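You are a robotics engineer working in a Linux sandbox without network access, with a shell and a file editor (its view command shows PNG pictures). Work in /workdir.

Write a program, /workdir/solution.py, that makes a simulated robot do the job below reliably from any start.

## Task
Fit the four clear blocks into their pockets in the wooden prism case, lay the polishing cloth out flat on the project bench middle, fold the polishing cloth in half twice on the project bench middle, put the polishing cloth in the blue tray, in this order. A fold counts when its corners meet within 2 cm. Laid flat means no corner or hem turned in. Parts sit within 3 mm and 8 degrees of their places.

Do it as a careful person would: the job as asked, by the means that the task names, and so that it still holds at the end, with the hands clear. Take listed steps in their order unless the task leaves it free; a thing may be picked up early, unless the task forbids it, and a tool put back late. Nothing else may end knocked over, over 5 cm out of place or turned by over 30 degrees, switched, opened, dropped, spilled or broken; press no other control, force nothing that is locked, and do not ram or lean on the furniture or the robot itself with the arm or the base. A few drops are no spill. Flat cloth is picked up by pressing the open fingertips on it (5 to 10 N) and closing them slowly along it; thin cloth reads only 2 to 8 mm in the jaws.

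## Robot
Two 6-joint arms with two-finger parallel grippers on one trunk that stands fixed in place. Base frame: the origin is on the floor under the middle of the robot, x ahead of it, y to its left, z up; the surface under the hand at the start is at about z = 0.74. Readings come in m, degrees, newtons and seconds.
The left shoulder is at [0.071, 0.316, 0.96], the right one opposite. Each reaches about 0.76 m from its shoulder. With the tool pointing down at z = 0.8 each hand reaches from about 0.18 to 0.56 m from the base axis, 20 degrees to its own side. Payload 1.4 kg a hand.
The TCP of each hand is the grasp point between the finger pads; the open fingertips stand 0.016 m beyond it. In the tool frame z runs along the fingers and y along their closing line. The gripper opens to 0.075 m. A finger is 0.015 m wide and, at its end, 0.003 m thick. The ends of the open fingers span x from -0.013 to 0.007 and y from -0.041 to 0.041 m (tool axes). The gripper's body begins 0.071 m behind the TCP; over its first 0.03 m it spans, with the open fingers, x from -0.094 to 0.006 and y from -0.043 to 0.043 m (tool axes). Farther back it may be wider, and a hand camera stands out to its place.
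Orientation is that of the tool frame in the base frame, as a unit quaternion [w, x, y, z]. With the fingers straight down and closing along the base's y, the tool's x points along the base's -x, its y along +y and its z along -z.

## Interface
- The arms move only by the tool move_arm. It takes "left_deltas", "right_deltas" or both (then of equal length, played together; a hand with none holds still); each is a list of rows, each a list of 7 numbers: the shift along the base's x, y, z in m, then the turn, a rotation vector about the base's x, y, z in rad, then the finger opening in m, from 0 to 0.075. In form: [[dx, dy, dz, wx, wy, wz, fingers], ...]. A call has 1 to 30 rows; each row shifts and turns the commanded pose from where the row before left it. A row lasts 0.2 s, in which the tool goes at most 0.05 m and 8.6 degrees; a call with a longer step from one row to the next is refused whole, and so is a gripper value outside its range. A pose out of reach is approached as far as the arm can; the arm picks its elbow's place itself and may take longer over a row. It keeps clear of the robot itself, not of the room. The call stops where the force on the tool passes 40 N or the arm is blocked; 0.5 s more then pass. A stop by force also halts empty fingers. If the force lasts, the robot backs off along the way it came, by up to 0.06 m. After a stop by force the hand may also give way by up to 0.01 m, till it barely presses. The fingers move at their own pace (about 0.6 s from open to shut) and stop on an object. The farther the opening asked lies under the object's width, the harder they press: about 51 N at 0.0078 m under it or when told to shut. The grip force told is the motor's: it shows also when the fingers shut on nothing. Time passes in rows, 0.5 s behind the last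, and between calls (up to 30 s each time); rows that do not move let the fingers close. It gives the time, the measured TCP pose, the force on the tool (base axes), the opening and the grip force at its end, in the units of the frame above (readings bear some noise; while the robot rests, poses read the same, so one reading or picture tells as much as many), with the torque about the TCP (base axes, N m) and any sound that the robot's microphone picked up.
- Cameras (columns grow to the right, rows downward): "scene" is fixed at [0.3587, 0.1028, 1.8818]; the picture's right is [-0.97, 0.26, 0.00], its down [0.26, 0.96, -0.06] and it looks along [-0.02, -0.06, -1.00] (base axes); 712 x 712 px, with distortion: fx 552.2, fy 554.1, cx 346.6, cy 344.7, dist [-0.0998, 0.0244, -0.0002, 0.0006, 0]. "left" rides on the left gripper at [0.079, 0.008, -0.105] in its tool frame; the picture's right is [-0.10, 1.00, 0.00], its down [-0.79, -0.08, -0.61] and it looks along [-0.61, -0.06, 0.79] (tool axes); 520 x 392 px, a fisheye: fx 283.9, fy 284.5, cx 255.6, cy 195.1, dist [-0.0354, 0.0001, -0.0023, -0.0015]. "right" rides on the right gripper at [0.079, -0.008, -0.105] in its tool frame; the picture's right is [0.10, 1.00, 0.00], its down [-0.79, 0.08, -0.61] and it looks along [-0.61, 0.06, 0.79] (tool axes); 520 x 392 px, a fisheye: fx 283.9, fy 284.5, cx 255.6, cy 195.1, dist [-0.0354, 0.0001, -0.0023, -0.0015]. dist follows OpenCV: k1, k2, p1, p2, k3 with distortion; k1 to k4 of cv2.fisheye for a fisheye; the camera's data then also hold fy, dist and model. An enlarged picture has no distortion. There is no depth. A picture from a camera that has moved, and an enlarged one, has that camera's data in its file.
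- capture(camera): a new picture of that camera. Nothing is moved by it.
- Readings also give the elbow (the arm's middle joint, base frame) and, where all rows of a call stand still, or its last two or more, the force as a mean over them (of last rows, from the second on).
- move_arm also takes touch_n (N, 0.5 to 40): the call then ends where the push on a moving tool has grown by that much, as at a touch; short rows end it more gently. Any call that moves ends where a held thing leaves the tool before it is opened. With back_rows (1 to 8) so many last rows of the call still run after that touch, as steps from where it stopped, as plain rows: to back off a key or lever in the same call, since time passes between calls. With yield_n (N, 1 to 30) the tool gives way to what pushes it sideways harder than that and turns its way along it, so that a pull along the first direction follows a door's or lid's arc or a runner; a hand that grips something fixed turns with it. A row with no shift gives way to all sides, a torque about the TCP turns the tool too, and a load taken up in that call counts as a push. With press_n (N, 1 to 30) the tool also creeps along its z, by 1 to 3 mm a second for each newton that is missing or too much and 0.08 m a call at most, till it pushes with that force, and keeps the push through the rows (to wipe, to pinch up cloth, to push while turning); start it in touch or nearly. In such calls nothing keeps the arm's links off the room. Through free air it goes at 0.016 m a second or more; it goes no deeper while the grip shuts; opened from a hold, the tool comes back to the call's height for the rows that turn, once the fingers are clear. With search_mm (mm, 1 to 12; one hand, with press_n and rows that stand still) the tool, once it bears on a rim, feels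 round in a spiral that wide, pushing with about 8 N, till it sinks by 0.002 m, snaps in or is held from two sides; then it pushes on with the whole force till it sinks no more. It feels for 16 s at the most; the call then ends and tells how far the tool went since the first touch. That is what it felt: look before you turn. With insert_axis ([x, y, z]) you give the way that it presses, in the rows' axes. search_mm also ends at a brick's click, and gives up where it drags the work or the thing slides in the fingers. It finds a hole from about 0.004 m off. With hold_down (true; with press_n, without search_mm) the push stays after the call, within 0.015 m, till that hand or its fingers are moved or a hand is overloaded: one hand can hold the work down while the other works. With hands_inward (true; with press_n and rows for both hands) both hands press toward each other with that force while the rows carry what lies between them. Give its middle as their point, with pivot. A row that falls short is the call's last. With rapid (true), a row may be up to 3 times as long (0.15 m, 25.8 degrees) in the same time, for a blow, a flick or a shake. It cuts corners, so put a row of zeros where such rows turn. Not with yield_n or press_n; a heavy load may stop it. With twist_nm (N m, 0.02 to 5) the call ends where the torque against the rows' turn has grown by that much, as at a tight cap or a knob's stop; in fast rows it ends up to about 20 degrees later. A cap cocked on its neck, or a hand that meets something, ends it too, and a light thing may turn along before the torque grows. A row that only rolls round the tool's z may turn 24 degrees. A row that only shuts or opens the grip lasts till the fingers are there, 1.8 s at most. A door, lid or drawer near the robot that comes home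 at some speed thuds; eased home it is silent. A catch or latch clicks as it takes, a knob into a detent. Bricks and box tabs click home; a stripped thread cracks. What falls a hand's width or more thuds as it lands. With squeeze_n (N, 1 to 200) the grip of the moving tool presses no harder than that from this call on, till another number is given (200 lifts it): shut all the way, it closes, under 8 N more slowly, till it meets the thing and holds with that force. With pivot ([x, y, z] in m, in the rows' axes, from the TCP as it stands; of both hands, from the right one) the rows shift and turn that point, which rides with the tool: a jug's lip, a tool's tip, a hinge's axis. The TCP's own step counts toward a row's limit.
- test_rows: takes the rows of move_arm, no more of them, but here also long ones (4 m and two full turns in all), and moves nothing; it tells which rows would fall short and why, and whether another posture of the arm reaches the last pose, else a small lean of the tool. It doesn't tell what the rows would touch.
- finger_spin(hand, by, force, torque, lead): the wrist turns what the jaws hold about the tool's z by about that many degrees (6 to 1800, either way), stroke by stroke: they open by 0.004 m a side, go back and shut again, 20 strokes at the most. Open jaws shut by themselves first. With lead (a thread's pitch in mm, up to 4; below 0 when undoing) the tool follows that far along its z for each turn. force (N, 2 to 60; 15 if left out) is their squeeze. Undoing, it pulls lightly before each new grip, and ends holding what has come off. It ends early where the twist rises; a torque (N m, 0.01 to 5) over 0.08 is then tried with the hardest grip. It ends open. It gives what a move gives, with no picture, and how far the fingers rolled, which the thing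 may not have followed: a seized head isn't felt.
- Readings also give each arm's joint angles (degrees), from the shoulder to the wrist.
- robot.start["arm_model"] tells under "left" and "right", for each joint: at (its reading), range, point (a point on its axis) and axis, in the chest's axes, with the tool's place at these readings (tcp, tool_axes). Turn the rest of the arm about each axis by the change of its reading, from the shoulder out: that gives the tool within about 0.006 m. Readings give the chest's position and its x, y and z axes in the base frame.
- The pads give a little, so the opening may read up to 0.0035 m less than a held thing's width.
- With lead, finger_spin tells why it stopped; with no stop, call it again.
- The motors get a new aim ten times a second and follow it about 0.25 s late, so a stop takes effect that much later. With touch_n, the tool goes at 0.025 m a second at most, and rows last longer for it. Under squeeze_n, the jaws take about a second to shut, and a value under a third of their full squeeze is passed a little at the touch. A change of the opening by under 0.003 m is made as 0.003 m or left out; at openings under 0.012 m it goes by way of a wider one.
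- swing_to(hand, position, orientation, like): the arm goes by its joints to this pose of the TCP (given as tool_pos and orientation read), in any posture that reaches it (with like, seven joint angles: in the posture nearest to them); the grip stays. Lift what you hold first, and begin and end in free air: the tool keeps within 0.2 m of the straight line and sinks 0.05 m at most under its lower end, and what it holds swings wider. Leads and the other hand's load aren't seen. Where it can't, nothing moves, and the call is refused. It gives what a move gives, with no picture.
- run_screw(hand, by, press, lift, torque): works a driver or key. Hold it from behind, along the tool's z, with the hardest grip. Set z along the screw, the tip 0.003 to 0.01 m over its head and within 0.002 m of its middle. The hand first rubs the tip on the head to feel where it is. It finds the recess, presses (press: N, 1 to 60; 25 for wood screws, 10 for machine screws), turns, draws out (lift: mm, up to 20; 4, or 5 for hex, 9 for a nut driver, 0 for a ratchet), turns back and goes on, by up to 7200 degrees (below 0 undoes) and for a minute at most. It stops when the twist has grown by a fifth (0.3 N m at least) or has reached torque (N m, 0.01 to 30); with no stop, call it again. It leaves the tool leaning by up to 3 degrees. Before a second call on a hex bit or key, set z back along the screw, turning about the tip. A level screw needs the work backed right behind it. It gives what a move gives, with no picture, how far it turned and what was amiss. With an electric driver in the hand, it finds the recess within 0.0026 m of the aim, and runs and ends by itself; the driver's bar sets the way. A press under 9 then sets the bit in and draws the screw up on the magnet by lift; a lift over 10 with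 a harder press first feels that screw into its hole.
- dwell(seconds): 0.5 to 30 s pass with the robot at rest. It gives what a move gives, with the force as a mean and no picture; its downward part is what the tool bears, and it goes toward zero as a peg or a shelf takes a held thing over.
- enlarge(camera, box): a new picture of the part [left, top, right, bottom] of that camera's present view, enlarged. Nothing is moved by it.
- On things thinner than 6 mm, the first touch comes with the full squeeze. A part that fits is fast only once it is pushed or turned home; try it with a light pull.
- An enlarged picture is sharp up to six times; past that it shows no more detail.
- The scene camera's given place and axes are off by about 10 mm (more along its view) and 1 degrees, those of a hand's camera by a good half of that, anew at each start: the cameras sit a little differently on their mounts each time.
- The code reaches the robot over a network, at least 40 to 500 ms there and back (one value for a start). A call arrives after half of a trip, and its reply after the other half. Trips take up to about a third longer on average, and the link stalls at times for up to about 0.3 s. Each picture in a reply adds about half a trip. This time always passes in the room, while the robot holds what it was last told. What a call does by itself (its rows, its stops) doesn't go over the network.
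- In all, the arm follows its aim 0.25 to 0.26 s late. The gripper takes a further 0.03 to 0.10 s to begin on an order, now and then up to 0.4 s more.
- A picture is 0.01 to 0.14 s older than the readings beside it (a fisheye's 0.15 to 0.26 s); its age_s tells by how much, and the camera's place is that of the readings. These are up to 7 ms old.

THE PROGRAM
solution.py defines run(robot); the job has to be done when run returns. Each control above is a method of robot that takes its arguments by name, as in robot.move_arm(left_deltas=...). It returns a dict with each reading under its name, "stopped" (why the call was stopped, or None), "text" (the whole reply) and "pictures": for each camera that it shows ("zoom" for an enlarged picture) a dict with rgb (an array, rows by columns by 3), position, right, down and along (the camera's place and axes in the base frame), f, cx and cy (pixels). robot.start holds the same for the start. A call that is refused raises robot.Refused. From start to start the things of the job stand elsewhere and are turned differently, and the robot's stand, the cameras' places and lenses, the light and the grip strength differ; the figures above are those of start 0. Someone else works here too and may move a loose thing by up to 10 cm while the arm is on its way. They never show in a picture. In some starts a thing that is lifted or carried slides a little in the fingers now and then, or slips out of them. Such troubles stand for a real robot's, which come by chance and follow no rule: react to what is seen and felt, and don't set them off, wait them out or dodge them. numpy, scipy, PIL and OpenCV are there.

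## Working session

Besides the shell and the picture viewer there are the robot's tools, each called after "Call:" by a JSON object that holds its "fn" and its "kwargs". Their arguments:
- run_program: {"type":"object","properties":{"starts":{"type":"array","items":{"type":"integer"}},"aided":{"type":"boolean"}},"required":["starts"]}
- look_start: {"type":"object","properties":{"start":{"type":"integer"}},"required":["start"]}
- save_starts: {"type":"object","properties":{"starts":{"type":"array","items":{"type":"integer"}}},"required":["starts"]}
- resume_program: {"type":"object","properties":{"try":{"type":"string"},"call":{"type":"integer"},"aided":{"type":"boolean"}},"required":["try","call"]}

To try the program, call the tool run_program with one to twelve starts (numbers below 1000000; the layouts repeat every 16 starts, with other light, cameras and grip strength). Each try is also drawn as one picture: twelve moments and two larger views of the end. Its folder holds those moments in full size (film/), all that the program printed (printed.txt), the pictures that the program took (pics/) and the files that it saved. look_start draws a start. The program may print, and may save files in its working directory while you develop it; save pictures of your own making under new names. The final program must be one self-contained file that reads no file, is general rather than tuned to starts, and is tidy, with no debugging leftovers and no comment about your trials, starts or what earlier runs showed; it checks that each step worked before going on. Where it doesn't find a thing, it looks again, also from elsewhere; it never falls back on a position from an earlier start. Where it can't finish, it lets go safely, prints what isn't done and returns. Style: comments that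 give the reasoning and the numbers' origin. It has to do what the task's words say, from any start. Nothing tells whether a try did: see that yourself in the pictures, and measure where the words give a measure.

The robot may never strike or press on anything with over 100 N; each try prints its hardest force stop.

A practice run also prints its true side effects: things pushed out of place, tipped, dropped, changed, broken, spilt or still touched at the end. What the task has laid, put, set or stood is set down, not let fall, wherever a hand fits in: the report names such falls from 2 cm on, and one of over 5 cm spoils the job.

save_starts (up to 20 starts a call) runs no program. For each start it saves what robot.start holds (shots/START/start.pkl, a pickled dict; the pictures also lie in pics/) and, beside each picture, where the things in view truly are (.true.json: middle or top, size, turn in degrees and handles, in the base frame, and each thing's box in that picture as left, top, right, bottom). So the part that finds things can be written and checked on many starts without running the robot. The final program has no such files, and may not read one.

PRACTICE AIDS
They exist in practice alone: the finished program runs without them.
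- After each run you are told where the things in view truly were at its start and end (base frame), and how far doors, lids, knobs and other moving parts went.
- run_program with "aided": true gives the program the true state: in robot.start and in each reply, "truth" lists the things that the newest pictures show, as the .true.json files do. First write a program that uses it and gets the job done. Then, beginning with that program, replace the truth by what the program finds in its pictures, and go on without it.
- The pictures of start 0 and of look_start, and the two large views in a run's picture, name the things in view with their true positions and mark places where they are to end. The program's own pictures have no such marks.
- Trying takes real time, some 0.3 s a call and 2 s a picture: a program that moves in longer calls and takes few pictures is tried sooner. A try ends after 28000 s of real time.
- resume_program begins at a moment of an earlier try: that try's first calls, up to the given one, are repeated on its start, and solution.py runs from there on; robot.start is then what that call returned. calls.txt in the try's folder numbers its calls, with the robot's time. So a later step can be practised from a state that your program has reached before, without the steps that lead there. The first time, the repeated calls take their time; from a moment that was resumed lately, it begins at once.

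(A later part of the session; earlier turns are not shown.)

```bash
cd /workdir; cat src/d_calib.py src/e_room.py src/f_blocks.py src/g_plan.py
```

```text
# ---------------------------------------------------------------------------
# Calibration. The joints' zeros and the cameras' mounts are off anew at each start; the hands
# look at the case and the tray from all round, and what explains all pictures is taken as true.
# ---------------------------------------------------------------------------

# The camera sees freely from the tool's z axis to the fingertips; this is the middle of that field.
FREE_SIGHT = vec(-math.sin(20 * DEG), 0, math.cos(20 * DEG))


def viewpoint(hand, target, distance, axes):
    """The tool pose with these axes whose camera has the target in its free field."""
    return pose(axes, target - axes @ (FREE_SIGHT * distance + hand.mount[:3, 3]))


def ball(middle, radius):
    return middle[:3] + radius * np.r_[np.eye(3), -np.eye(3)]


def spread_out(hand, poses, count):
    """Those of the poses that differ most in the joints, in an order that is quick to go through."""
    joints = np.array([hand.joints(T) for T in poses]) * vec(1, 1, 1, 1, 1.5, 0.6)
    chosen = [np.linalg.norm(joints - np.median(joints, 0), axis=1).argmin()]
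    while len(chosen) < min(count, len(poses)):
        chosen.append(np.linalg.norm(joints[:, None] - joints[chosen], axis=2).min(1).argmax())
    return [poses[i] for i in sorted(chosen, key=lambda i: joints[i, 5])]


def sight(view, shape, T, doubt):
    """Finds the case or the tray in a view, within `doubt` (m) of T. Gives its pose and the share
    of its edges that were found; the share is 0 where it isn't there."""
    reach = shape.radius + doubt
    yaws = yaw_of(T) + np.arange(-9, 9.1, 3) * DEG
    fits = [fit_shape(shape, rough, [view], (0.016, 0.012, 0.008, 0.005, 0.003, 0.0015), vec(0.03, 0.03, 0.02, 0.06, 0.06, 0.2))
            for rough in search_for(view, shape, T[:2, 3] - reach, T[:2, 3] + reach, yaws, (0.95, 1, 1.05))[:2]]
    return max(fits, key=lambda fit: fit[1], default=(T, 0.0))


def calibrate(rig, things, sightings):
    """`things` maps shapes to their poses on the bench. A sighting is (hand or None, view, shape,
    the shape's pose in that camera). Sets the arms' offsets, the mounts, the scene camera and the
    things' poses; gives what is left of each sighting's error, in m."""
    shapes = list(things)
    # How far each unknown is expected to be off: an arm's joint zeros, its camera's mount and its
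    # base; the scene camera; the things. Arms of this kind lean back by 1 degree at the base and
    # sag forward by as much at the shoulder.
    arm = np.r_[vec(0.6, 0.5, 0.7, 2, 2, 2) * DEG, [0.004] * 3, [0.5 * DEG] * 3, 0.007, 0.003, 0.002, 0.2 * DEG, 0.3 * DEG]
    spreads = np.r_[arm, arm, 0.01, 0.01, 0.02, [DEG] * 3, [0.1, 0.1, 0.2] * len(shapes)]

    def unpack(x):
        x = x * spreads
        arms = {hand: (nudged(pose(None, hand.shoulder), np.r_[part[12:16], part[16] - DEG, 0]) @ pose(None, -hand.shoulder),
                       part[:6] + vec(0, 1, 0.5, 0, 0, 0) * DEG, nudged(hand.drawn_mount, part[6:12]))
                for hand, part in zip(rig.hands, x[:34].reshape(2, 17))}
        places = {shape: level_pose(*(things[shape][:2, 3] + step[:2]), BENCH_Z, yaw_of(things[shape]) + step[2])
                  for shape, step in zip(shapes, x[40:].reshape(-1, 3))}
        return arms, nudged(rig.scene.given, x[34:40]), places

    def misses(x):
        """For each sighting, how far the shape's corners lie across the camera's rays to them."""
        arms, scene, places = unpack(x)
        result = []
        for hand, view, shape, seen in sightings:
            camera = scene
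            if hand:
                base, offsets, mount = arms[hand]
                camera = base @ forward(hand.side, view.links + offsets) @ mount
            corners = at_height(rectangle(shape.radius, shape.radius), 0.02)
            rays = apply(seen, corners)
            result.append(np.cross(apply(inverse(camera) @ places[shape], corners), rays)
                          / np.linalg.norm(rays, axis=1, keepdims=True))
        return np.array(result)

    x, trust = np.zeros(len(spreads)), np.ones(len(sightings))
    for _ in range(3):      # the gears' play leaves about 0.4 mm; sightings far beyond that lose their say
        x = least_squares(lambda x: np.r_[x, (misses(x) * trust[:, None, None]).ravel() / 0.0004], x, max_nfev=3).x
        errors = np.linalg.norm(misses(x), axis=2).mean(1)
        trust = 1 / (1 + (errors / max(0.001, 2 * np.median(errors))) ** 2)
    arms, rig.scene.T, places = unpack(x)
    for hand in rig.hands:
        q = hand.joints(hand.aim)
        hand.base, hand.offsets, hand.mount = arms[hand]
        hand.aim = hand.pose_at(q)
    things.update(places)
    return errors


# ---------------------------------------------------------------------------
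# Keeping clear of the room
# ---------------------------------------------------------------------------

class Room:
    """The bench, the wall at its left end, and what stands on the bench, as prisms by name."""

    def __init__(self, front, left):
        self.front, self.left = front, left
        self.things = {}

    def clearance(self, points, ignore=(), bench=True):
        """How far the nearest of the points stays from all that (3 cm counts as far)."""
        shelf = np.maximum(self.front + 0.48 - points[:, 0], BENCH_Z + 0.51 - points[:, 2]).min()
        least = min(0.03, shelf, self.left - 0.01 - points[:, 1].max(), points[:, 2].min() - BENCH_Z if bench else 1)
        low, high = points.min(0) - 0.03, points.max(0) + 0.03
        for name, (prism, T) in self.things.items():
            if name not in ignore and np.all(np.abs(T[:2, 3] - (low + high)[:2] / 2) < (high - low)[:2] / 2 + prism.radius):
                least = min(least, prism.distance(apply(inverse(T), points)).min())
        return least

    def within(self, name, point):
        """How far a point lies inside a thing's outline, seen from above (below 0: outside)."""
        if name not in self.things:
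            return -1.0
        prism, T = self.things[name]
        return -outside_by(prism.outline, apply(inverse(T), point))

    def body_clearance(self, hand, T):
        """The same for the hand's body and camera, and for the wrist, which is 9 cm thick."""
        frames = link_frames(hand.joints(T))
        wrist = np.array([apply(frames[2], JOINT_POINTS[3]), apply(frames[3], JOINT_POINTS[4])]) * vec(1, hand.sign, 1)
        return self.clearance(np.r_[apply(T, HAND_BODY), wrist + 0.045 * EY, wrist - 0.045 * EZ])

    def in_free_air(self, T):
        """Whether the whole hand is a hand's width over the bench, and off the wall."""
        points = apply(T, np.concatenate([HAND_BODY] + fingers_at(OPEN)))
        return points[:, 2].min() > BENCH_Z + 0.095 and points[:, 1].max() < self.left - 0.04


def resting_pose(hand, inward=False):
    """Close to the trunk, where the arm hides nothing in the bench's middle and is out of the other's
    way. Turned inward, the left arm uncovers the board too."""
    side = -hand.sign if inward else hand.sign
    return pose(tool_axes(side * (75 if side < 0 else 55) * DEG), (0.13, hand.shoulder[1] + side * 0.21, 0.98))


def drawn_in(hand, T):
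    """T brought up to the height of free travel and, if far out, nearer to the shoulder."""
    out = (T[:3, 3] - hand.shoulder) * vec(1, 1, 0)
    return pose(tool_axes(heading(out), 10 * DEG), hand.shoulder + unit(out) * np.clip(np.linalg.norm(out), 0.28, 0.4) - 0.03 * EZ)


def free_way(room, hand, A, B):
    """A way through free air from A to B: direct if that is clear, else by way of high poses near the shoulder."""
    def margins(poses):
        points = np.concatenate([apply(T, HAND_BODY) for T in poses])
        return vec(min(points[:, 2].min() - BENCH_Z - 0.105, 0), min(room.left - 0.037 - points[:, 1].max(), 0),
                   min(room.clearance(apply(T, HAND_OUTLINE), room.things.keys() - {"tub"}, bench=False) for T in poses))

    for stops in ([B], [drawn_in(hand, A), B], [drawn_in(hand, B), B], [pose(tool_axes(-20 * DEG), hand.shoulder + vec(0.28, -0.08, 0)), B]):
        way = []
        for T in stops:
            way += sweep(hand, way[-1] if way else A, T)
        if np.all(margins(way) > margins([A, B]) - vec(0.01, 0.003, 0.005)):
            break
    return eased(A, way)


def viewpoints_round(room, hand, target, distances):
    """Tool poses in free air from which the hand's camera sees the target."""
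    poses = []
    for facing in heading(target - hand.shoulder) + np.arange(-100, 101, 25) * DEG:
        for lean in vec(-35, -15, 5, 25) * DEG:
            for roll in vec(-15, 0, 15) * DEG:
                for distance in distances:
                    T = viewpoint(hand, target, distance, tool_axes(facing, lean) @ turn(EX * roll))
                    if room.in_free_air(T) and hand.reaches(T, margin=5 * DEG):
                        poses.append(T)
    return poses


# ---------------------------------------------------------------------------
# Finding the clear blocks. They tint what lies behind them blue-green, so their outline is a step in
# colour; the pose is the one whose outline has that step all round, in all views.
# ---------------------------------------------------------------------------

COARSE_BLOCKS = {name: block_shape(name, 0.0065) for name in BLOCKS}


def top_of(name):
    """The upper part of a block, which stands out light against the foam once it is seated."""
    prism = block_shape(name)
    prism.cue, prism.wire = darkness, [column[prism.wire[0][:, 2] > 0.003] for column in prism.wire]
    return prism


BLOCK_TOPS = {name: top_of(name) for name in BLOCKS}


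def tint_steps(view, blur):
    """The slope of the tint, scaled so that a clean step reads as its height. `blur` is in pixels."""
    image = cv2.GaussianBlur(lack_of_tint(view.rgb.astype(np.float32)), (0, 0), blur)
    steps = np.dstack(np.gradient(image)[::-1]) * blur * math.sqrt(2 * math.pi)
    known = np.ones(image.shape, np.float32) if view.blind is None else (view.blind == 0).astype(np.float32)
    known[[0, -1]] = known[:, [0, -1]] = 0
    return np.dstack([steps, known]).astype(np.float32)


def outline_scores(prism, R, p, views, steps):
    """For many poses (R, p) at once: the share of the outline that lies on a step, from -1 to 1."""
    points, ways, first, second = prism.wire
    found, length = np.zeros(len(p)), np.full(len(p), 2.0)
    for view, image in zip(views, steps):
        eye = np.einsum("nji,nj->ni", R, view.T[:3, 3] - p)
        pose_of, k = np.nonzero((eye @ first.T - (points * first).sum(1)) * (eye @ second.T - (points * second).sum(1)) < 0)
        rays = points[k] - eye[pose_of]
        across = np.cross(ways[k], rays) / np.linalg.norm(rays, axis=1, keepdims=True)
        across *= np.sign((across * (first + second)[k]).sum(1))[:, None]
        to_camera = (view.T[:3, :3].T @ R)[pose_of]
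        cells = np.clip(np.round(view.pixels_of(np.einsum("nij,nj->ni", to_camera, rays))), 0, view.size - 1).astype(int)
        normals = np.einsum("nij,nj->ni", to_camera[:, :2], across)
        values = image[cells[:, 1], cells[:, 0]]
        size = np.linalg.norm(normals, axis=1) + 1e-9
        step, aslant = (values[:, :2] * normals).sum(1) / size, cross2(values[:, :2], normals) / size
        # The faintest true edge, a block's near foot on the wood, is a step of about 0.04.
        found += np.bincount(pose_of, np.tanh((step - 0.7 * np.abs(aslant)) / 0.05) * size * values[:, 2], len(p))
        length += np.bincount(pose_of, size * (0.3 + 0.7 * values[:, 2]), len(p))
    return found / length


def resting_guesses(name, spot, levels, count, random):
    """Poses in which a block may lie about a spot: on its base or a side, some propped on an edge."""
    sides = heading(sides_of(OUTLINES[name])[1].T)[random.integers(len(OUTLINES[name]), size=count)]
    if name == "half-round":
        sides[::2] = -math.pi / 2       # its one flat side is likelier than its many facets
    on_side = random.random(count) < 0.3
    props = random.uniform(-1, 1, (count, 3)) * vec(0.45, 0.45, 0) * (random.random((count, 1)) < 0.5)
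    R = (Rotation.from_rotvec(props) * Rotation.from_euler(
        "zyz", np.c_[-sides, on_side * math.pi / 2, random.uniform(0, 2 * math.pi, count)])).as_matrix()
    heights = BENCH_Z + random.choice(levels, count) - (R[:, 2] @ BLOCKS[name].corners.T).min(1)
    return R, at_height(spot[:2] + random.normal(0, 0.007, (count, 2)), heights)


def best_pose(name, R, p, views, stages, random, spreads=FREE, axes=np.eye(3)):
    """Breeds the guesses (R, p) toward the best outline score. `stages` lists (blur in m, the
    views' steps at that blur). Gives the pose and its score."""
    for blur, steps in stages:
        for _ in range(3):
            scores = outline_scores(COARSE_BLOCKS[name], R, p, views, steps)
            best = np.argsort(-scores)[:40]
            parents = best[(random.random(400) ** 2 * len(best)).astype(int)]
            change = random.normal(0, 1, (400, 6)) * spreads * blur * random.uniform(0.2, 1.2, (400, 1))
            R = np.r_[R[best], Rotation.from_rotvec(change[:, 3:] @ axes.T / 0.02).as_matrix() @ R[parents]]
            p = np.r_[p[best], p[parents] + change[:, :3] @ axes.T]
    return pose(R[0], p[0]), scores.max()


def stages_for(views, spot, blurs=(0.003, 0.0015, 0.0008)):
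    scales = [view.f[0] / np.linalg.norm(view.T[:3, 3] - spot) for view in views]
    return [(blur, [tint_steps(view, max(1.2, blur * scale)) for view, scale in zip(views, scales)]) for blur in blurs]


def upright(T):
    """The same block with its own z upward: each outline is its own mirror image in x."""
    return T if T[2, 2] >= 0 else T @ pose(turn(EY * math.pi))


def identify(names, spot, levels, views, random):
    """Each named block's best pose about a spot, as {name: (share of its edges found, pose)}.
    `levels` are the heights over the bench of what it may rest on."""
    stages, results = stages_for(views, spot), {}
    for name in names:
        starts = [best_pose(name, *resting_guesses(name, spot, levels, 5000, random), views, stages, random)[0]]
        if name == "oblong":        # on its side it is only 2 mm narrower and higher: try both
            starts.append(starts[0] @ pose(turn(EX * math.pi / 2)))
        T, share = max((fit_shape(BLOCKS[name], T, views, (0.002, 0.0012, 0.0008, 0.0006)) for T in starts), key=lambda fit: fit[1])
        results[name] = share, upright(T)
    return results


# ---------------------------------------------------------------------------
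# Planning how to take a block and where to put it
# ---------------------------------------------------------------------------

PAD = vec(0.0004, 0, 0.009)     # the middle of the pad's last 14 mm (tool axes)
EVEN_LEAN = 18 * DEG            # at this lean the wedge of a finger stands symmetric
CARRY_HEIGHT = 0.046            # over the blocks on the board, and low enough for a slip to do no harm
# A seated block stands 11 mm deep in the foam; the fingertips keep 2.5 mm over that.
TIP_LEVEL = -BLOCK_HEIGHT / 2 + 0.0135

# For each block: the heading of a closing line, a point on it midway between the jaws, the width
# there, and a cost for how poorly it holds. The half-round's corners come last.
JAW_LINES = {
    "triangle": [(a, along(a) * 0.0075, 0.045, 0.0) for a in vec(90, 210, 330) * DEG],
    "half-round": [(90 * DEG, EY * 0.002, 0.028, 0.0), (0.0, EY * -0.0105, 0.056, 4.0)],
    "oblong": [(90 * DEG, np.zeros(3), 0.028, 0.0), (0.0, np.zeros(3), 0.056, 0.3)],
    "round": [(a, np.zeros(3), 0.0373, 0.0) for a in np.arange(11.25, 180, 22.5) * DEG],
}

Grasp = namedtuple("Grasp", "tool width cost seats")    # tool: in the block's frame; seats: leaves its foot free
Move = namedtuple("Move", "cost grasp opening goal seats")


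@functools.cache
def grasps_for(name):
    """All ways to hold a block. The jaws may turn to any angle about their closing line."""
    # Each line: its direction, middle, width and cost, and a direction in which the fingertips are to
    # end at a given level.
    lines = [(along(angle), middle, width, cost, EZ, TIP_LEVEL) for angle, middle, width, cost in JAW_LINES[name]]
    # To turn over a block that lies on its side: by its ends at half height, or by its two bases.
    if name == "half-round":
        lines.append((EX, np.zeros(3), 0.056, 2.0, EY, -0.0108))
    else:
        lines += [(axis, middle, width, cost + 0.5, None, None) for axis, middle, width, cost, _, _ in lines]
    lines.append((EZ, np.zeros(3), BLOCK_HEIGHT, 3.0, None, None))
    grasps = []
    for axis, middle, width, cost, up, level in lines:
        for y, angle in itertools.product((axis, -axis), np.arange(0, 360, 6) * DEG):
            z = turn(y * angle) @ (EX if axis is EZ else -EZ)
            R = np.array([np.cross(y, z), y, z]).T
            tool = pose(R, middle - R @ PAD)
            if up is not None:
                tool = shifted(tool, up * (level - (apply(tool, FINGER[:4]) @ up).min()))
            if up is None or z @ up < -0.65:
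                grasps.append(Grasp(tool, width, cost, up is EZ))
    return grasps


def way_out(T):
    """Upward, as nearly as that keeps the jaws in the planes of what they straddle."""
    return unit(EZ - T[:3, 1] * T[2, 1])


def lowest_of(name, T):
    return apply(T, BLOCKS[name].corners)[:, 2].min()


def pose_cost(room, hand, T, opening, ignore):
    """How awkward it is to come down to the tool pose T with this opening; infinite if it can't be."""
    if T[2, 2] > -0.45:
        return math.inf
    above = shifted(T, way_out(T) * 0.04)
    slack = min(spare(hand.joints(T)), spare(hand.joints(above)))
    if slack < 2 * DEG:
        return math.inf
    fingers = finger_points(opening)
    tips = room.clearance(apply(T, fingers), ignore)
    if tips < 0.0003:
        return math.inf
    tips = min(tips + 0.004, room.clearance(apply(between(T, above, 0.3), fingers), ignore))
    body = room.body_clearance(hand, T)
    if tips < 0.001 or body < 0.005 or self_clearance(hand.joints(T)) < 0:
        return math.inf
    lean = math.atan2(-T[2, 0], -T[2, 2])
    return (((lean - EVEN_LEAN / 2) / (25 * DEG)) ** 2 + max(0, 1 - slack / (15 * DEG)) * 1.5
            + max(0, 1 - body / 0.025) * 2 + max(0, 1 - tips / 0.004) + (T[2, 1] / 0.5) ** 2)


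class Planner:
    """Chooses moves for one block, given where everything is now."""

    def __init__(self, room, hand, name):
        self.room, self.hand, self.name, self.known = room, hand, name, {}

    def cost(self, T, opening):
        key = (np.round(T[:3] * 2000).astype(int).tobytes(), round(opening, 4))
            self.known[key] = pose_cost(self.room, self.hand, T, opening, (self.name,))

    def picks(self, block, grasps):
        """(cost, grasp, opening) for the grasps that can take the block where it lies; the jaws
        come down 8 mm wide of it on each side, or 4 mm where it is tight."""
        found = []
        for grasp in grasps:
            for extra, surcharge in ((0.016, 0.0), (0.008, 1.0)):
                cost = self.cost(block @ grasp.tool, grasp.width + extra)
                if cost < math.inf:
                    found.append((cost + grasp.cost + surcharge, grasp, grasp.width + extra))
                    break
        return sorted(found, key=lambda pick: pick[0])

    def seatings(self, grasp, pocket):
        """(cost, the block's pose) for each way round in which this grasp can seat it."""
        count = SYMMETRY[self.name]
        goals = [pocket @ pose(turn(EZ * 2 * math.pi * i / count)) for i in range(count)]
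        costs = [(self.cost(goal @ grasp.tool, grasp.width + 0.006), goal) for goal in goals]
        return [(cost, goal) for cost, goal in costs if cost < math.inf]

    def roll_cost(self, A, B):
        return abs(self.hand.joints(A)[5] - self.hand.joints(B)[5]) / (180 * DEG)

    def direct_moves(self, block, pocket):
        grasps = [grasp for grasp in grasps_for(self.name) if grasp.seats]
        return sorted((Move(cost + seating + self.roll_cost(block @ grasp.tool, goal @ grasp.tool), grasp, opening, goal, True)
                       for cost, grasp, opening in self.picks(block, grasps)
                       for seating, goal in self.seatings(grasp, pocket)), key=lambda move: move.cost)

    def free_spots(self, near):
        """Level places for a block, well clear of all else and in easy reach, on the board or the bench."""
        room, spots = self.room, []
        for x, y in itertools.product(np.arange(room.front + 0.06, room.front + 0.42, 0.02), np.arange(0.15, room.left - 0.1, 0.02)):
            on_board = room.within("board", vec(x, y, 0)) > 0.03
            spot = vec(x, y, BENCH_Z + BOARD_HEIGHT * on_board)
            ring = at_height(np.r_[arc(0.035, 0, 315, 7), [[0, 0]]], 0.005) + spot
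            space = room.clearance(ring, (self.name, "board") if on_board else (self.name,), bench=False)
            if space > 0.012:
                reach = np.linalg.norm(spot[:2] - self.hand.shoulder[:2])
                spots.append((((reach - 0.38) / 0.1) ** 2 + np.linalg.norm(spot - near) * 3 + (0.03 - space) * 60, spot))
        chosen = []
        for cost, spot in sorted(spots, key=lambda item: item[0]):
            if len(chosen) < 5 and all(np.linalg.norm(spot - other) > 0.06 for _, other in chosen):
                chosen.append((cost, spot))
        return chosen

    def seating_grasps(self, pocket):
        """(cost, grasp) for the grasps that can seat the block, the best first."""
        return sorted(((min(cost for cost, _ in found) + grasp.cost, grasp) for grasp in grasps_for(self.name)
                       if grasp.seats for found in [self.seatings(grasp, pocket)] if found), key=lambda item: item[0])

    def detours(self, block, pocket, picks):
        """Moves that lay the block flat somewhere from where another grasp can seat it. A block that
        is turned over may be let go on its edge up to 30 degrees short: it then settles by itself."""
        seating = self.seating_grasps(pocket)[:12]
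        tilts = [np.eye(3)]
        if block[2, 2] < 0.7:
            down = block[:3, :3].T @ -EZ
            tilts += [turn(unit(np.cross(down, -EZ)) * angle) for angle in vec(10, 20, 30) * DEG]
        moves = []
        for (spot_cost, spot), yaw in itertools.product(self.free_spots(block[:3, 3]), np.arange(0, 360, 30) * DEG):
            flat = level_pose(spot[0], spot[1], spot[2] + BLOCK_HEIGHT / 2, yaw)
            onward = min((cost + self.cost(flat @ grasp.tool, grasp.width + 0.016) for cost, grasp in seating), default=math.inf)
            for tilt, flip in itertools.product(tilts if onward < math.inf else [], (0, 1) if len(tilts) > 1 else (0,)):
                turned = turn(EY * math.pi * flip)
                goal = pose(flat[:3, :3] @ (turned @ tilt.T if flip else tilt), flat[:3, 3])
                goal = raised(goal, spot[2] - lowest_of(self.name, goal))
                for cost, grasp, opening in picks:
                    cost += self.cost(goal @ grasp.tool, grasp.width + 0.008) + (1 - tilt[2, 2]) * 12
                    if cost < math.inf:
                        cost += self.roll_cost(block @ grasp.tool, goal @ grasp.tool)
                        moves.append(Move(cost + onward + spot_cost + 1, grasp, opening, goal, False))
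        return sorted(moves, key=lambda move: move.cost)

    def moves(self, block, pocket):
        """The moves that bring the block nearer to its pocket, the best first."""
        moves = self.direct_moves(block, pocket)
        if not moves or moves[0].cost > 4.5:
            picks = self.picks(block, grasps_for(self.name))
            moves += self.detours(block, pocket, picks[:40] if block[2, 2] < 0.7 else picks[:8])
        return sorted(moves, key=lambda move: move.cost)
```

```bash
cd /workdir; cat src/e40b.py; ls runs | tail -n 25; cat src/e6.py src/e32.py
```

```text
class Z(ClothJob):
    def true_corners(self, picture=True):
        if picture: self.rig.look(self.right)
        return np.array(self.rig.robot.truth['polishing cloth']['own_corners']) + self.offset

    def zlog(self, tag, picture=True):
        C = self.true_corners(picture); D = cdist(C, C) * 1e3; m = C.mean(0) * vec(1, 1, 0) + BENCH_Z * EZ
        log('   ', self.rig.robot.n, tag, [h.opening for h in (self.right, self.left)], (m[:2] * 1e3).round(), ((C - m) * 1e3).round().astype(int).tolist(),
            np.array([D[0,1],D[2,3],D[1,2],D[0,3],D[0,2],D[1,3]]).round(), 'top', self.rig.robot.truth['polishing cloth']['top_z'])
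        return C

    def begin(self, tag):
        self.tag = tag; lie = self.look()
        C = np.array(self.rig.robot.truth['polishing cloth']['own_corners'])
        q = lie.quadrangle()[0]
        self.offset = at_height([(q[cdist(C[:, :2], q).argmin(1)] - C[:, :2]).mean(0)], 0)[0]; log('offset', self.offset)
        return lie

    def mfold(self, lie, pinch, lays, direction=105 * DEG, last_roll=None, spread=0.0):
        ends = halving_line(lie.quadrangle()[0], direction)
        self.facing_play = 8 * DEG
        def way(lay):
            st = self.fold_way(ends, pinch, lay)
            for k, s in enumerate(st[1:]):
                for h in s:
                    s[h] = s[h]._replace(tip=s[h].tip + along(s[h].facing) * h.sign * spread / 2)
            return st
        (strain, stations), chosen = min(((self.steady(way(lay)), lay) for lay in lays), key=lambda o: o[0][0])
        log(' fold', round(strain, 1), pinch, chosen, [(round(g.facing / DEG), round(g.lean / DEG)) for g in stations[0].values()])
        poses = self.poses_for(stations[0])[1]
        self.rig.robot.note('pair', G=list(poses.values()))
        self.hover(poses, pinch.span)
        self.pinch(poses, pinch.force); fold_log(self.rig, 'up', poses)
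        self.lead(*stations[1:4]); fold_log(self.rig, 'hang', {h: h.aim for h in poses})
        self.lead(*stations[4:]); fold_log(self.rig, 'down', {h: h.aim for h in poses})
        self.let_go(*poses, span=0.026)
        self.tag = 'fold2'
        return self.look()

    def landings(self, lie, pinch, y, plans, direction=105 * DEG, leans=(30, 35)):
        """plans: (name, way, [(x, z, roll)])"""
        ends = halving_line(lie.quadrangle()[0], direction); R, L = self.right, self.left
        middle, angle = (ends[0] + ends[1]) / 2, heading(ends[1] - ends[0]); span = np.linalg.norm(ends[1] - ends[0]) - 2 * pinch.inset
        def station(point, z, angle, roll):
            return {R: Goal(point + EZ * z - along(angle) * span / 2, angle, -roll * DEG, leans[0] * DEG), L: Goal(point + EZ * z + along(angle) * span / 2, angle + math.pi, roll * DEG, leans[1] * DEG)}
        self.facing_play = 8 * DEG
        poses = self.poses_for(station(middle, 0, angle, 0))[1]
        self.hover(poses, pinch.span)
        self.pinch(poses, pinch.force); fold_log(self.rig, 'up', poses)
        for k in range(4):
            jammed = [h for h in poses if h.opening > 0.005]
            if not jammed: break
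            for h in jammed:
                T = shifted(poses[h], poses[h][:3, 1] * (0.004, -0.004, 0, 0)[k] + EZ * 0.003); wide = (0.018, 0.018, 0.026, 0.034)[k]
                way = line(h.aim, T, rows=2) + [h.pressing(T, 3)] * 9
                self.rig.play({h: way}, {h: np.r_[0, 0, 0, wide, wide, wide, np.linspace(wide, 0, 4)[1:], 0, 0]})
                log('  reshut', h.side, h.opening)
                self.follow({h: line(h.aim, T, rows=2) + [raised(poses[h], 0.012)]})
            fold_log(self.rig, 'up again', poses)
        if R.opening > 0.005: return
        self.lead(station(middle, 0.07, angle, 0))
        for name, marks in plans:
            st = [station(vec(x, y, BENCH_Z), z, 90 * DEG, roll) for x, z, roll in marks]
            self.lead(*st); fold_log(self.rig, name, {h: h.aim for h in poses})
        self.let_go(*poses, span=0.026)
        self.tag = 'fold2'
        return self.look()

    def packet(self, lie):
        """corners: centre (near left), crease-1 ends (far left), stack (far right), crease-2 open end (near right)"""
        q = at_height(lie.quadrangle()[0], BENCH_Z); m = q.mean(0)
        return [q[np.argmax((q - m) @ vec(a, b, 0))] for a, b in ((-1, 1), (1, 1), (1, -1), (-1, -1))]

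    def stroke(self, hand, points, facing, opening=0.0, force=7, height=0.008, hold=False):
        self.facing_play = 10 * DEG
        strain, st = self.steady([{hand: Goal(p + EZ * height, facing)} for p in points])
        Ts = [self.poses_for(s)[1][hand] for s in st]
        self.rig.robot.note('pair', G=Ts)
        if fingertip(hand.aim)[2] > BENCH_Z + 0.1: self.hover({hand: Ts[0]}, opening)
        else: self.rig.play({hand: line(hand.aim, raised(Ts[0], 0.04), 0.15)}, {hand: opening})
        steps = [Ts[0]]
        for T in Ts[1:]: steps += line(steps[-1], T, 0.06)
        pressed = [hand.pressing(T, force) for T in steps]
        way = line(hand.aim, raised(Ts[0], 0.025), 0.15) + line(raised(Ts[0], 0.025), Ts[0], rows=3) + line(Ts[0], pressed[0], rows=3) + pressed[1:] + pressed[-1:]
        if not hold: way += line(steps[-1], raised(steps[-1], 0.04), rows=4)
        stop = self.rig.play({hand: way}, {hand: opening})
        log('  stroke', hand.side, round(strain, 1), stop)

    def duo(self, pinner, pin, pin_facing, pin_span, hand, strokes, tag, pin_force=7):
        """strokes: (name, points, facing, opening, force, height)"""
        self.facing_play = 10 * DEG
        stations = [{pinner: Goal(pin + 0.008 * EZ, pin_facing), hand: Goal(p + EZ * h, facing)} for _, points, facing, _, _, h in strokes for p in points]
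        strain, st = self.steady(stations)
        poses = [{h: tip_pose(g, g.facing, g.lean) for h, g in s.items()} for s in st]
        log('  duo', round(strain, 1), [(round(g.facing / DEG), round(g.lean / DEG)) for g in st[0].values()], space_between(*(h.bulk(T) for h, T in poses[0].items())))
        P = poses[0][pinner]
        self.hover(poses[0], pin_span)
        self.rig.play({pinner: line(pinner.aim, raised(P, 0.02), 0.15) + line(raised(P, 0.02), P, rows=2) + line(P, pinner.pressing(P, pin_force), rows=3)})
        for name, points, facing, opening, force, h in strokes:
            Ts, poses = [p[hand] for p in poses[:len(points)]], poses[len(points):]
            self.rig.robot.note('pair', G=Ts + [P])
            steps = [Ts[0]]
            for T in Ts[1:]: steps += line(steps[-1], T, 0.04)
            pressed = [hand.pressing(T, force) for T in steps]
            jaws = np.broadcast_to(opening, 2)
            way = line(hand.aim, raised(Ts[0], 0.025), 0.15) + line(raised(Ts[0], 0.025), Ts[0], rows=3) + line(Ts[0], pressed[0], rows=3)
            stop = self.rig.play({hand: way}, {hand: jaws[0]})
            way = pressed[1:] + pressed[-1:] * 2
            if jaws[0] != jaws[1]: way = way + way[-1:] * 4
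            stop2 = self.rig.play({hand: way}, {hand: np.linspace(*jaws, len(way))})
            log('  stroke', stop, stop2, (gap(steps[-1], hand.at) * S6).round(1), hand.force); self.zlog(name + ' in')
            if jaws[0] > jaws[1]: self.rig.set_grip(hand, jaws[0], rows=2)
            back = shifted(steps[-1], unit(points[0] - points[-1]) * 0.006 * (h < 0.004))
            self.rig.play({hand: [back] + line(back, raised(back, 0.04), rows=4)}); self.zlog(name)
        self.rig.play({h: line(h.aim, raised(h.aim, 0.08)) for h in (pinner, hand)}); self.zlog('free')

    def peer(self, hand, target, facing, lean=50, distance=0.2):
        T = viewpoint(hand, target, distance, tool_axes(facing * DEG, lean * DEG))
        low = apply(T, HAND_OUTLINE)[:, 2].min() - BENCH_Z
        T = raised(T, max(0, 0.03 - low)); log('  peer', hand.reaches(T), low)
        if hand.reaches(T):
            self.rig.play({hand: sweep(hand, hand.aim, raised(T, 0.06)) + line(raised(T, 0.06), T)}, {hand: OPEN})
            self.rig.look(hand)
            self.rig.play({hand: line(T, raised(T, 0.08))})

    def ridge(self, lie, span, reopen, force=10, inset=0.014):
        near, far = halving_line(lie.quadrangle()[0], 0)
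        facing = heading(far - near); self.facing_play = 8 * DEG
        _, stations = min((self.steady([{hand: Goal(near + along(facing) * inset, facing)}]) for hand in self.rig.hands), key=lambda o: o[0])
        poses = self.poses_for(stations[0])[1]
        self.rig.robot.note('pair', G=list(poses.values()))
        self.hover(poses, span); self.pinch(poses, force); self.zlog('ridge up')
        if reopen: self.undo_pinch({h: np.zeros(3) for h in poses}, reopen - 0.004)
        else: self.let_go(*poses, span=0.026)
        self.tag = 'ridge'
        return self.look()

    def first(self, lie, way=1):
        y = min(lie.middle[1], max(lie.middle[1] - 0.05, 0.11))
        self.fold(90 * DEG, ONE_PLY, [Lay(vec(0.42 if way > 0 else 0.46, lie.middle[1], BENCH_Z), 90 * DEG, way, roll * DEG, 0.24 if way > 0 else 0.22) for roll in (30, 20)], lie)
        self.tag = 'fold1'
        right, left = halving_line(self.look().quadrangle()[0], 90 * DEG)
        middle, facing = (right + left) / 2, heading(left - right)
        self.shove({hand: Goal(middle + along(facing) * hand.sign * 0.115, facing) for hand in (self.right, self.left)},
                   middle, vec(max(0.42, self.room.front + 0.19), y - 0.02, BENCH_Z), 5 * DEG - facing)
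        self.tag = 'turned'
        return self.look(), y

    def two(self, lie, y=0.05, inset=(0.012, 0.017), span=(0.054, 0.054), force=(14, 14), flip=(1, 1), lean=(-20, 30), shift=0.0, close=(0, 0), roll=32, rows=8, land=True):
        """right = open edge, left = tube"""
        R, L = self.right, self.left; H = (R, L)
        a, b = halving_line(lie.quadrangle()[0], 105 * DEG); angle = heading(b - a); fwd = along(angle - math.pi / 2)
        tips = (a + along(angle) * inset[0] + fwd * shift, b - along(angle) * inset[1] + fwd * shift)
        middle, apart = (tips[0] + tips[1]) / 2, np.linalg.norm(tips[1] - tips[0])
        def station(point, z, angle, roll):
            return {h: Goal(point + EZ * z + along(angle) * h.sign * apart / 2, angle + f * math.pi, -roll * DEG * (1 - 2 * f), l * DEG) for h, f, l in zip(H, flip, lean)}
        self.station = station
        self.facing_play = 8 * DEG
        strain, poses = self.poses_for(station(middle, 0, angle, 0))
        log(' two', round(strain, 1), [(stance_of(T) / DEG).round() for T in poses.values()], space_between(*(h.bulk(T) for h, T in poses.items())))
        goals = {hand: goal_of(raised(T, 0.085))._replace(lean=None) for hand, T in poses.items()}
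        self.rig.play({hand: free_way(self.room, hand, hand.aim, T) for hand, T in self.poses_for(goals, poses)[1].items()}, dict(zip(H, span)))
        self.lead({hand: goal_of(raised(T, 0.035)) for hand, T in poses.items()}, {hand: goal_of(raised(T, 0.012)) for hand, T in poses.items()})
        ways = {}
        for (hand, T), f in zip(list(poses.items()), force):
            poses[hand] = T = shifted(T, -np.clip(gap(hand.aim, hand.at)[:3], -0.004, 0.004) * vec(1, 1, 0))
            ways[hand] = line(hand.aim, T, rows=2) + line(T, hand.pressing(T, f), rows=3)
        stop = self.rig.play({hand: way + way[-1:] * (rows + 1) for hand, way in ways.items()}, {hand: np.r_[np.full(6, hand.grip), np.linspace(hand.grip, c, rows)] for hand, c in zip(H, close)})
        if stop:
            log('  STOP', stop)
            self.rig.play({hand: way[-1:] * 4 for hand, way in ways.items()}, {hand: np.linspace(hand.opening, c, 4) for hand, c in zip(H, close)})
        for hand, T in poses.items():
            log('  ', self.rig.robot.n, hand.side, 'shut', (gap(T, hand.at) * S6).round(1), 'F', hand.force, hand.opening, self.rig.robot.last[hand.side + '_grasp_force'])
        self.follow({hand: line(hand.aim, T, rows=2) + [raised(T, 0.012)] for hand, T in poses.items()})
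        fold_log(self.rig, 'up', poses)
        for k in range(4):
            jammed = [h for h in H if h.opening > 0.0045]
            if not jammed: break
            for h in jammed:
                T0 = raised(poses[h], 0.002); g = goal_of(T0)
                T = tip_pose(g._replace(roll=g.roll + 18 * DEG, tip=g.tip + 0.001 * EZ), g.facing, g.lean)
                self.rig.play({h: line(h.aim, T0, rows=2) + [T0] * 2 + line(T0, T, rows=3) + [T] * 5}, {h: np.r_[0, 0, [0.018] * 5, np.linspace(0.018, 0, 4)[1:], 0, 0]})
                self.follow({h: line(h.aim, raised(poses[h], 0.012), rows=4)})
            fold_log(self.rig, 'reshut', poses)
        end = vec(0.41 - SIDE / 4 + span[0] / 2, y, BENCH_Z)
        aims = lambda: {h: h.aim for h in H}
        self.lead(station(middle, 0.07, angle, 0), station((middle + end + 0.23 * EX) / 2, 0.19, (angle + 90 * DEG) / 2, 0), station(end + 0.22 * EX, 0.19, 90 * DEG, 0)); fold_log(self.rig, 'hang0', aims())
        if land:
            self.lead(*[station(end + EX * back, z, 90 * DEG, roll) for back, z in ((0.24, 0.18), (0.22, 0.158), (0.135, 0.115), (0.02, 0.02), (0, 0.008))]); fold_log(self.rig, 'down', aims())
            self.let_go(*H, span=0.026); self.zlog('free')

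def run(robot):
    robot,rig,place,s=quick(robot); job=Z(place); R,L=rig.right,rig.left
    try:
        place.park()
        lie=job.begin('flat')
        exec(ACT, globals(), locals())
    except Exception:
        import traceback; log(traceback.format_exc())
    log('end',robot.n,_tm.time()-robot.t0)
045_start15
045_start2
045_start3
045_start6
045_start8
045_start9
046_start0
046_start1
046_start12
046_start2
046_start7
046_start9
047_start0
048_start1
049_start0
050_start0
051_start0
052_start0
053_start0
054_start0
055_start0
056_start0
057_start0
058_start0
059_start0
def run(robot):
    robot=Rec(robot); rig=Rig(robot); place=Place(rig)
    try:
        place.get_ready(); log('ready',robot.n,robot.last.get('t'),_tm.time()-robot.t0)
        robot.note('cal',hands=[(h.base,h.offsets,h.mount) for h in rig.hands],scene=rig.scene.T,front=place.room.front,left=place.room.left,things={n:T for n,(p,T) in place.room.things.items()})
        BlockJob(place).work()
        place.park(); rig.look(None,ball(place.pose_of(CASE)[:3,3],0.13))
    except Exception:
        import traceback; log(traceback.format_exc())
    log('end',robot.n,_tm.time()-robot.t0)
def run(robot):
    robot,rig,place,s=quick(robot); job=ClothJob(place)
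    try:
        job.make_room()
        job.put_away(job.fold_twice(job.centre(job.lay_out())))
    except Exception:
        import traceback; log(traceback.format_exc())
    log('end',robot.n,_tm.time()-robot.t0)
```

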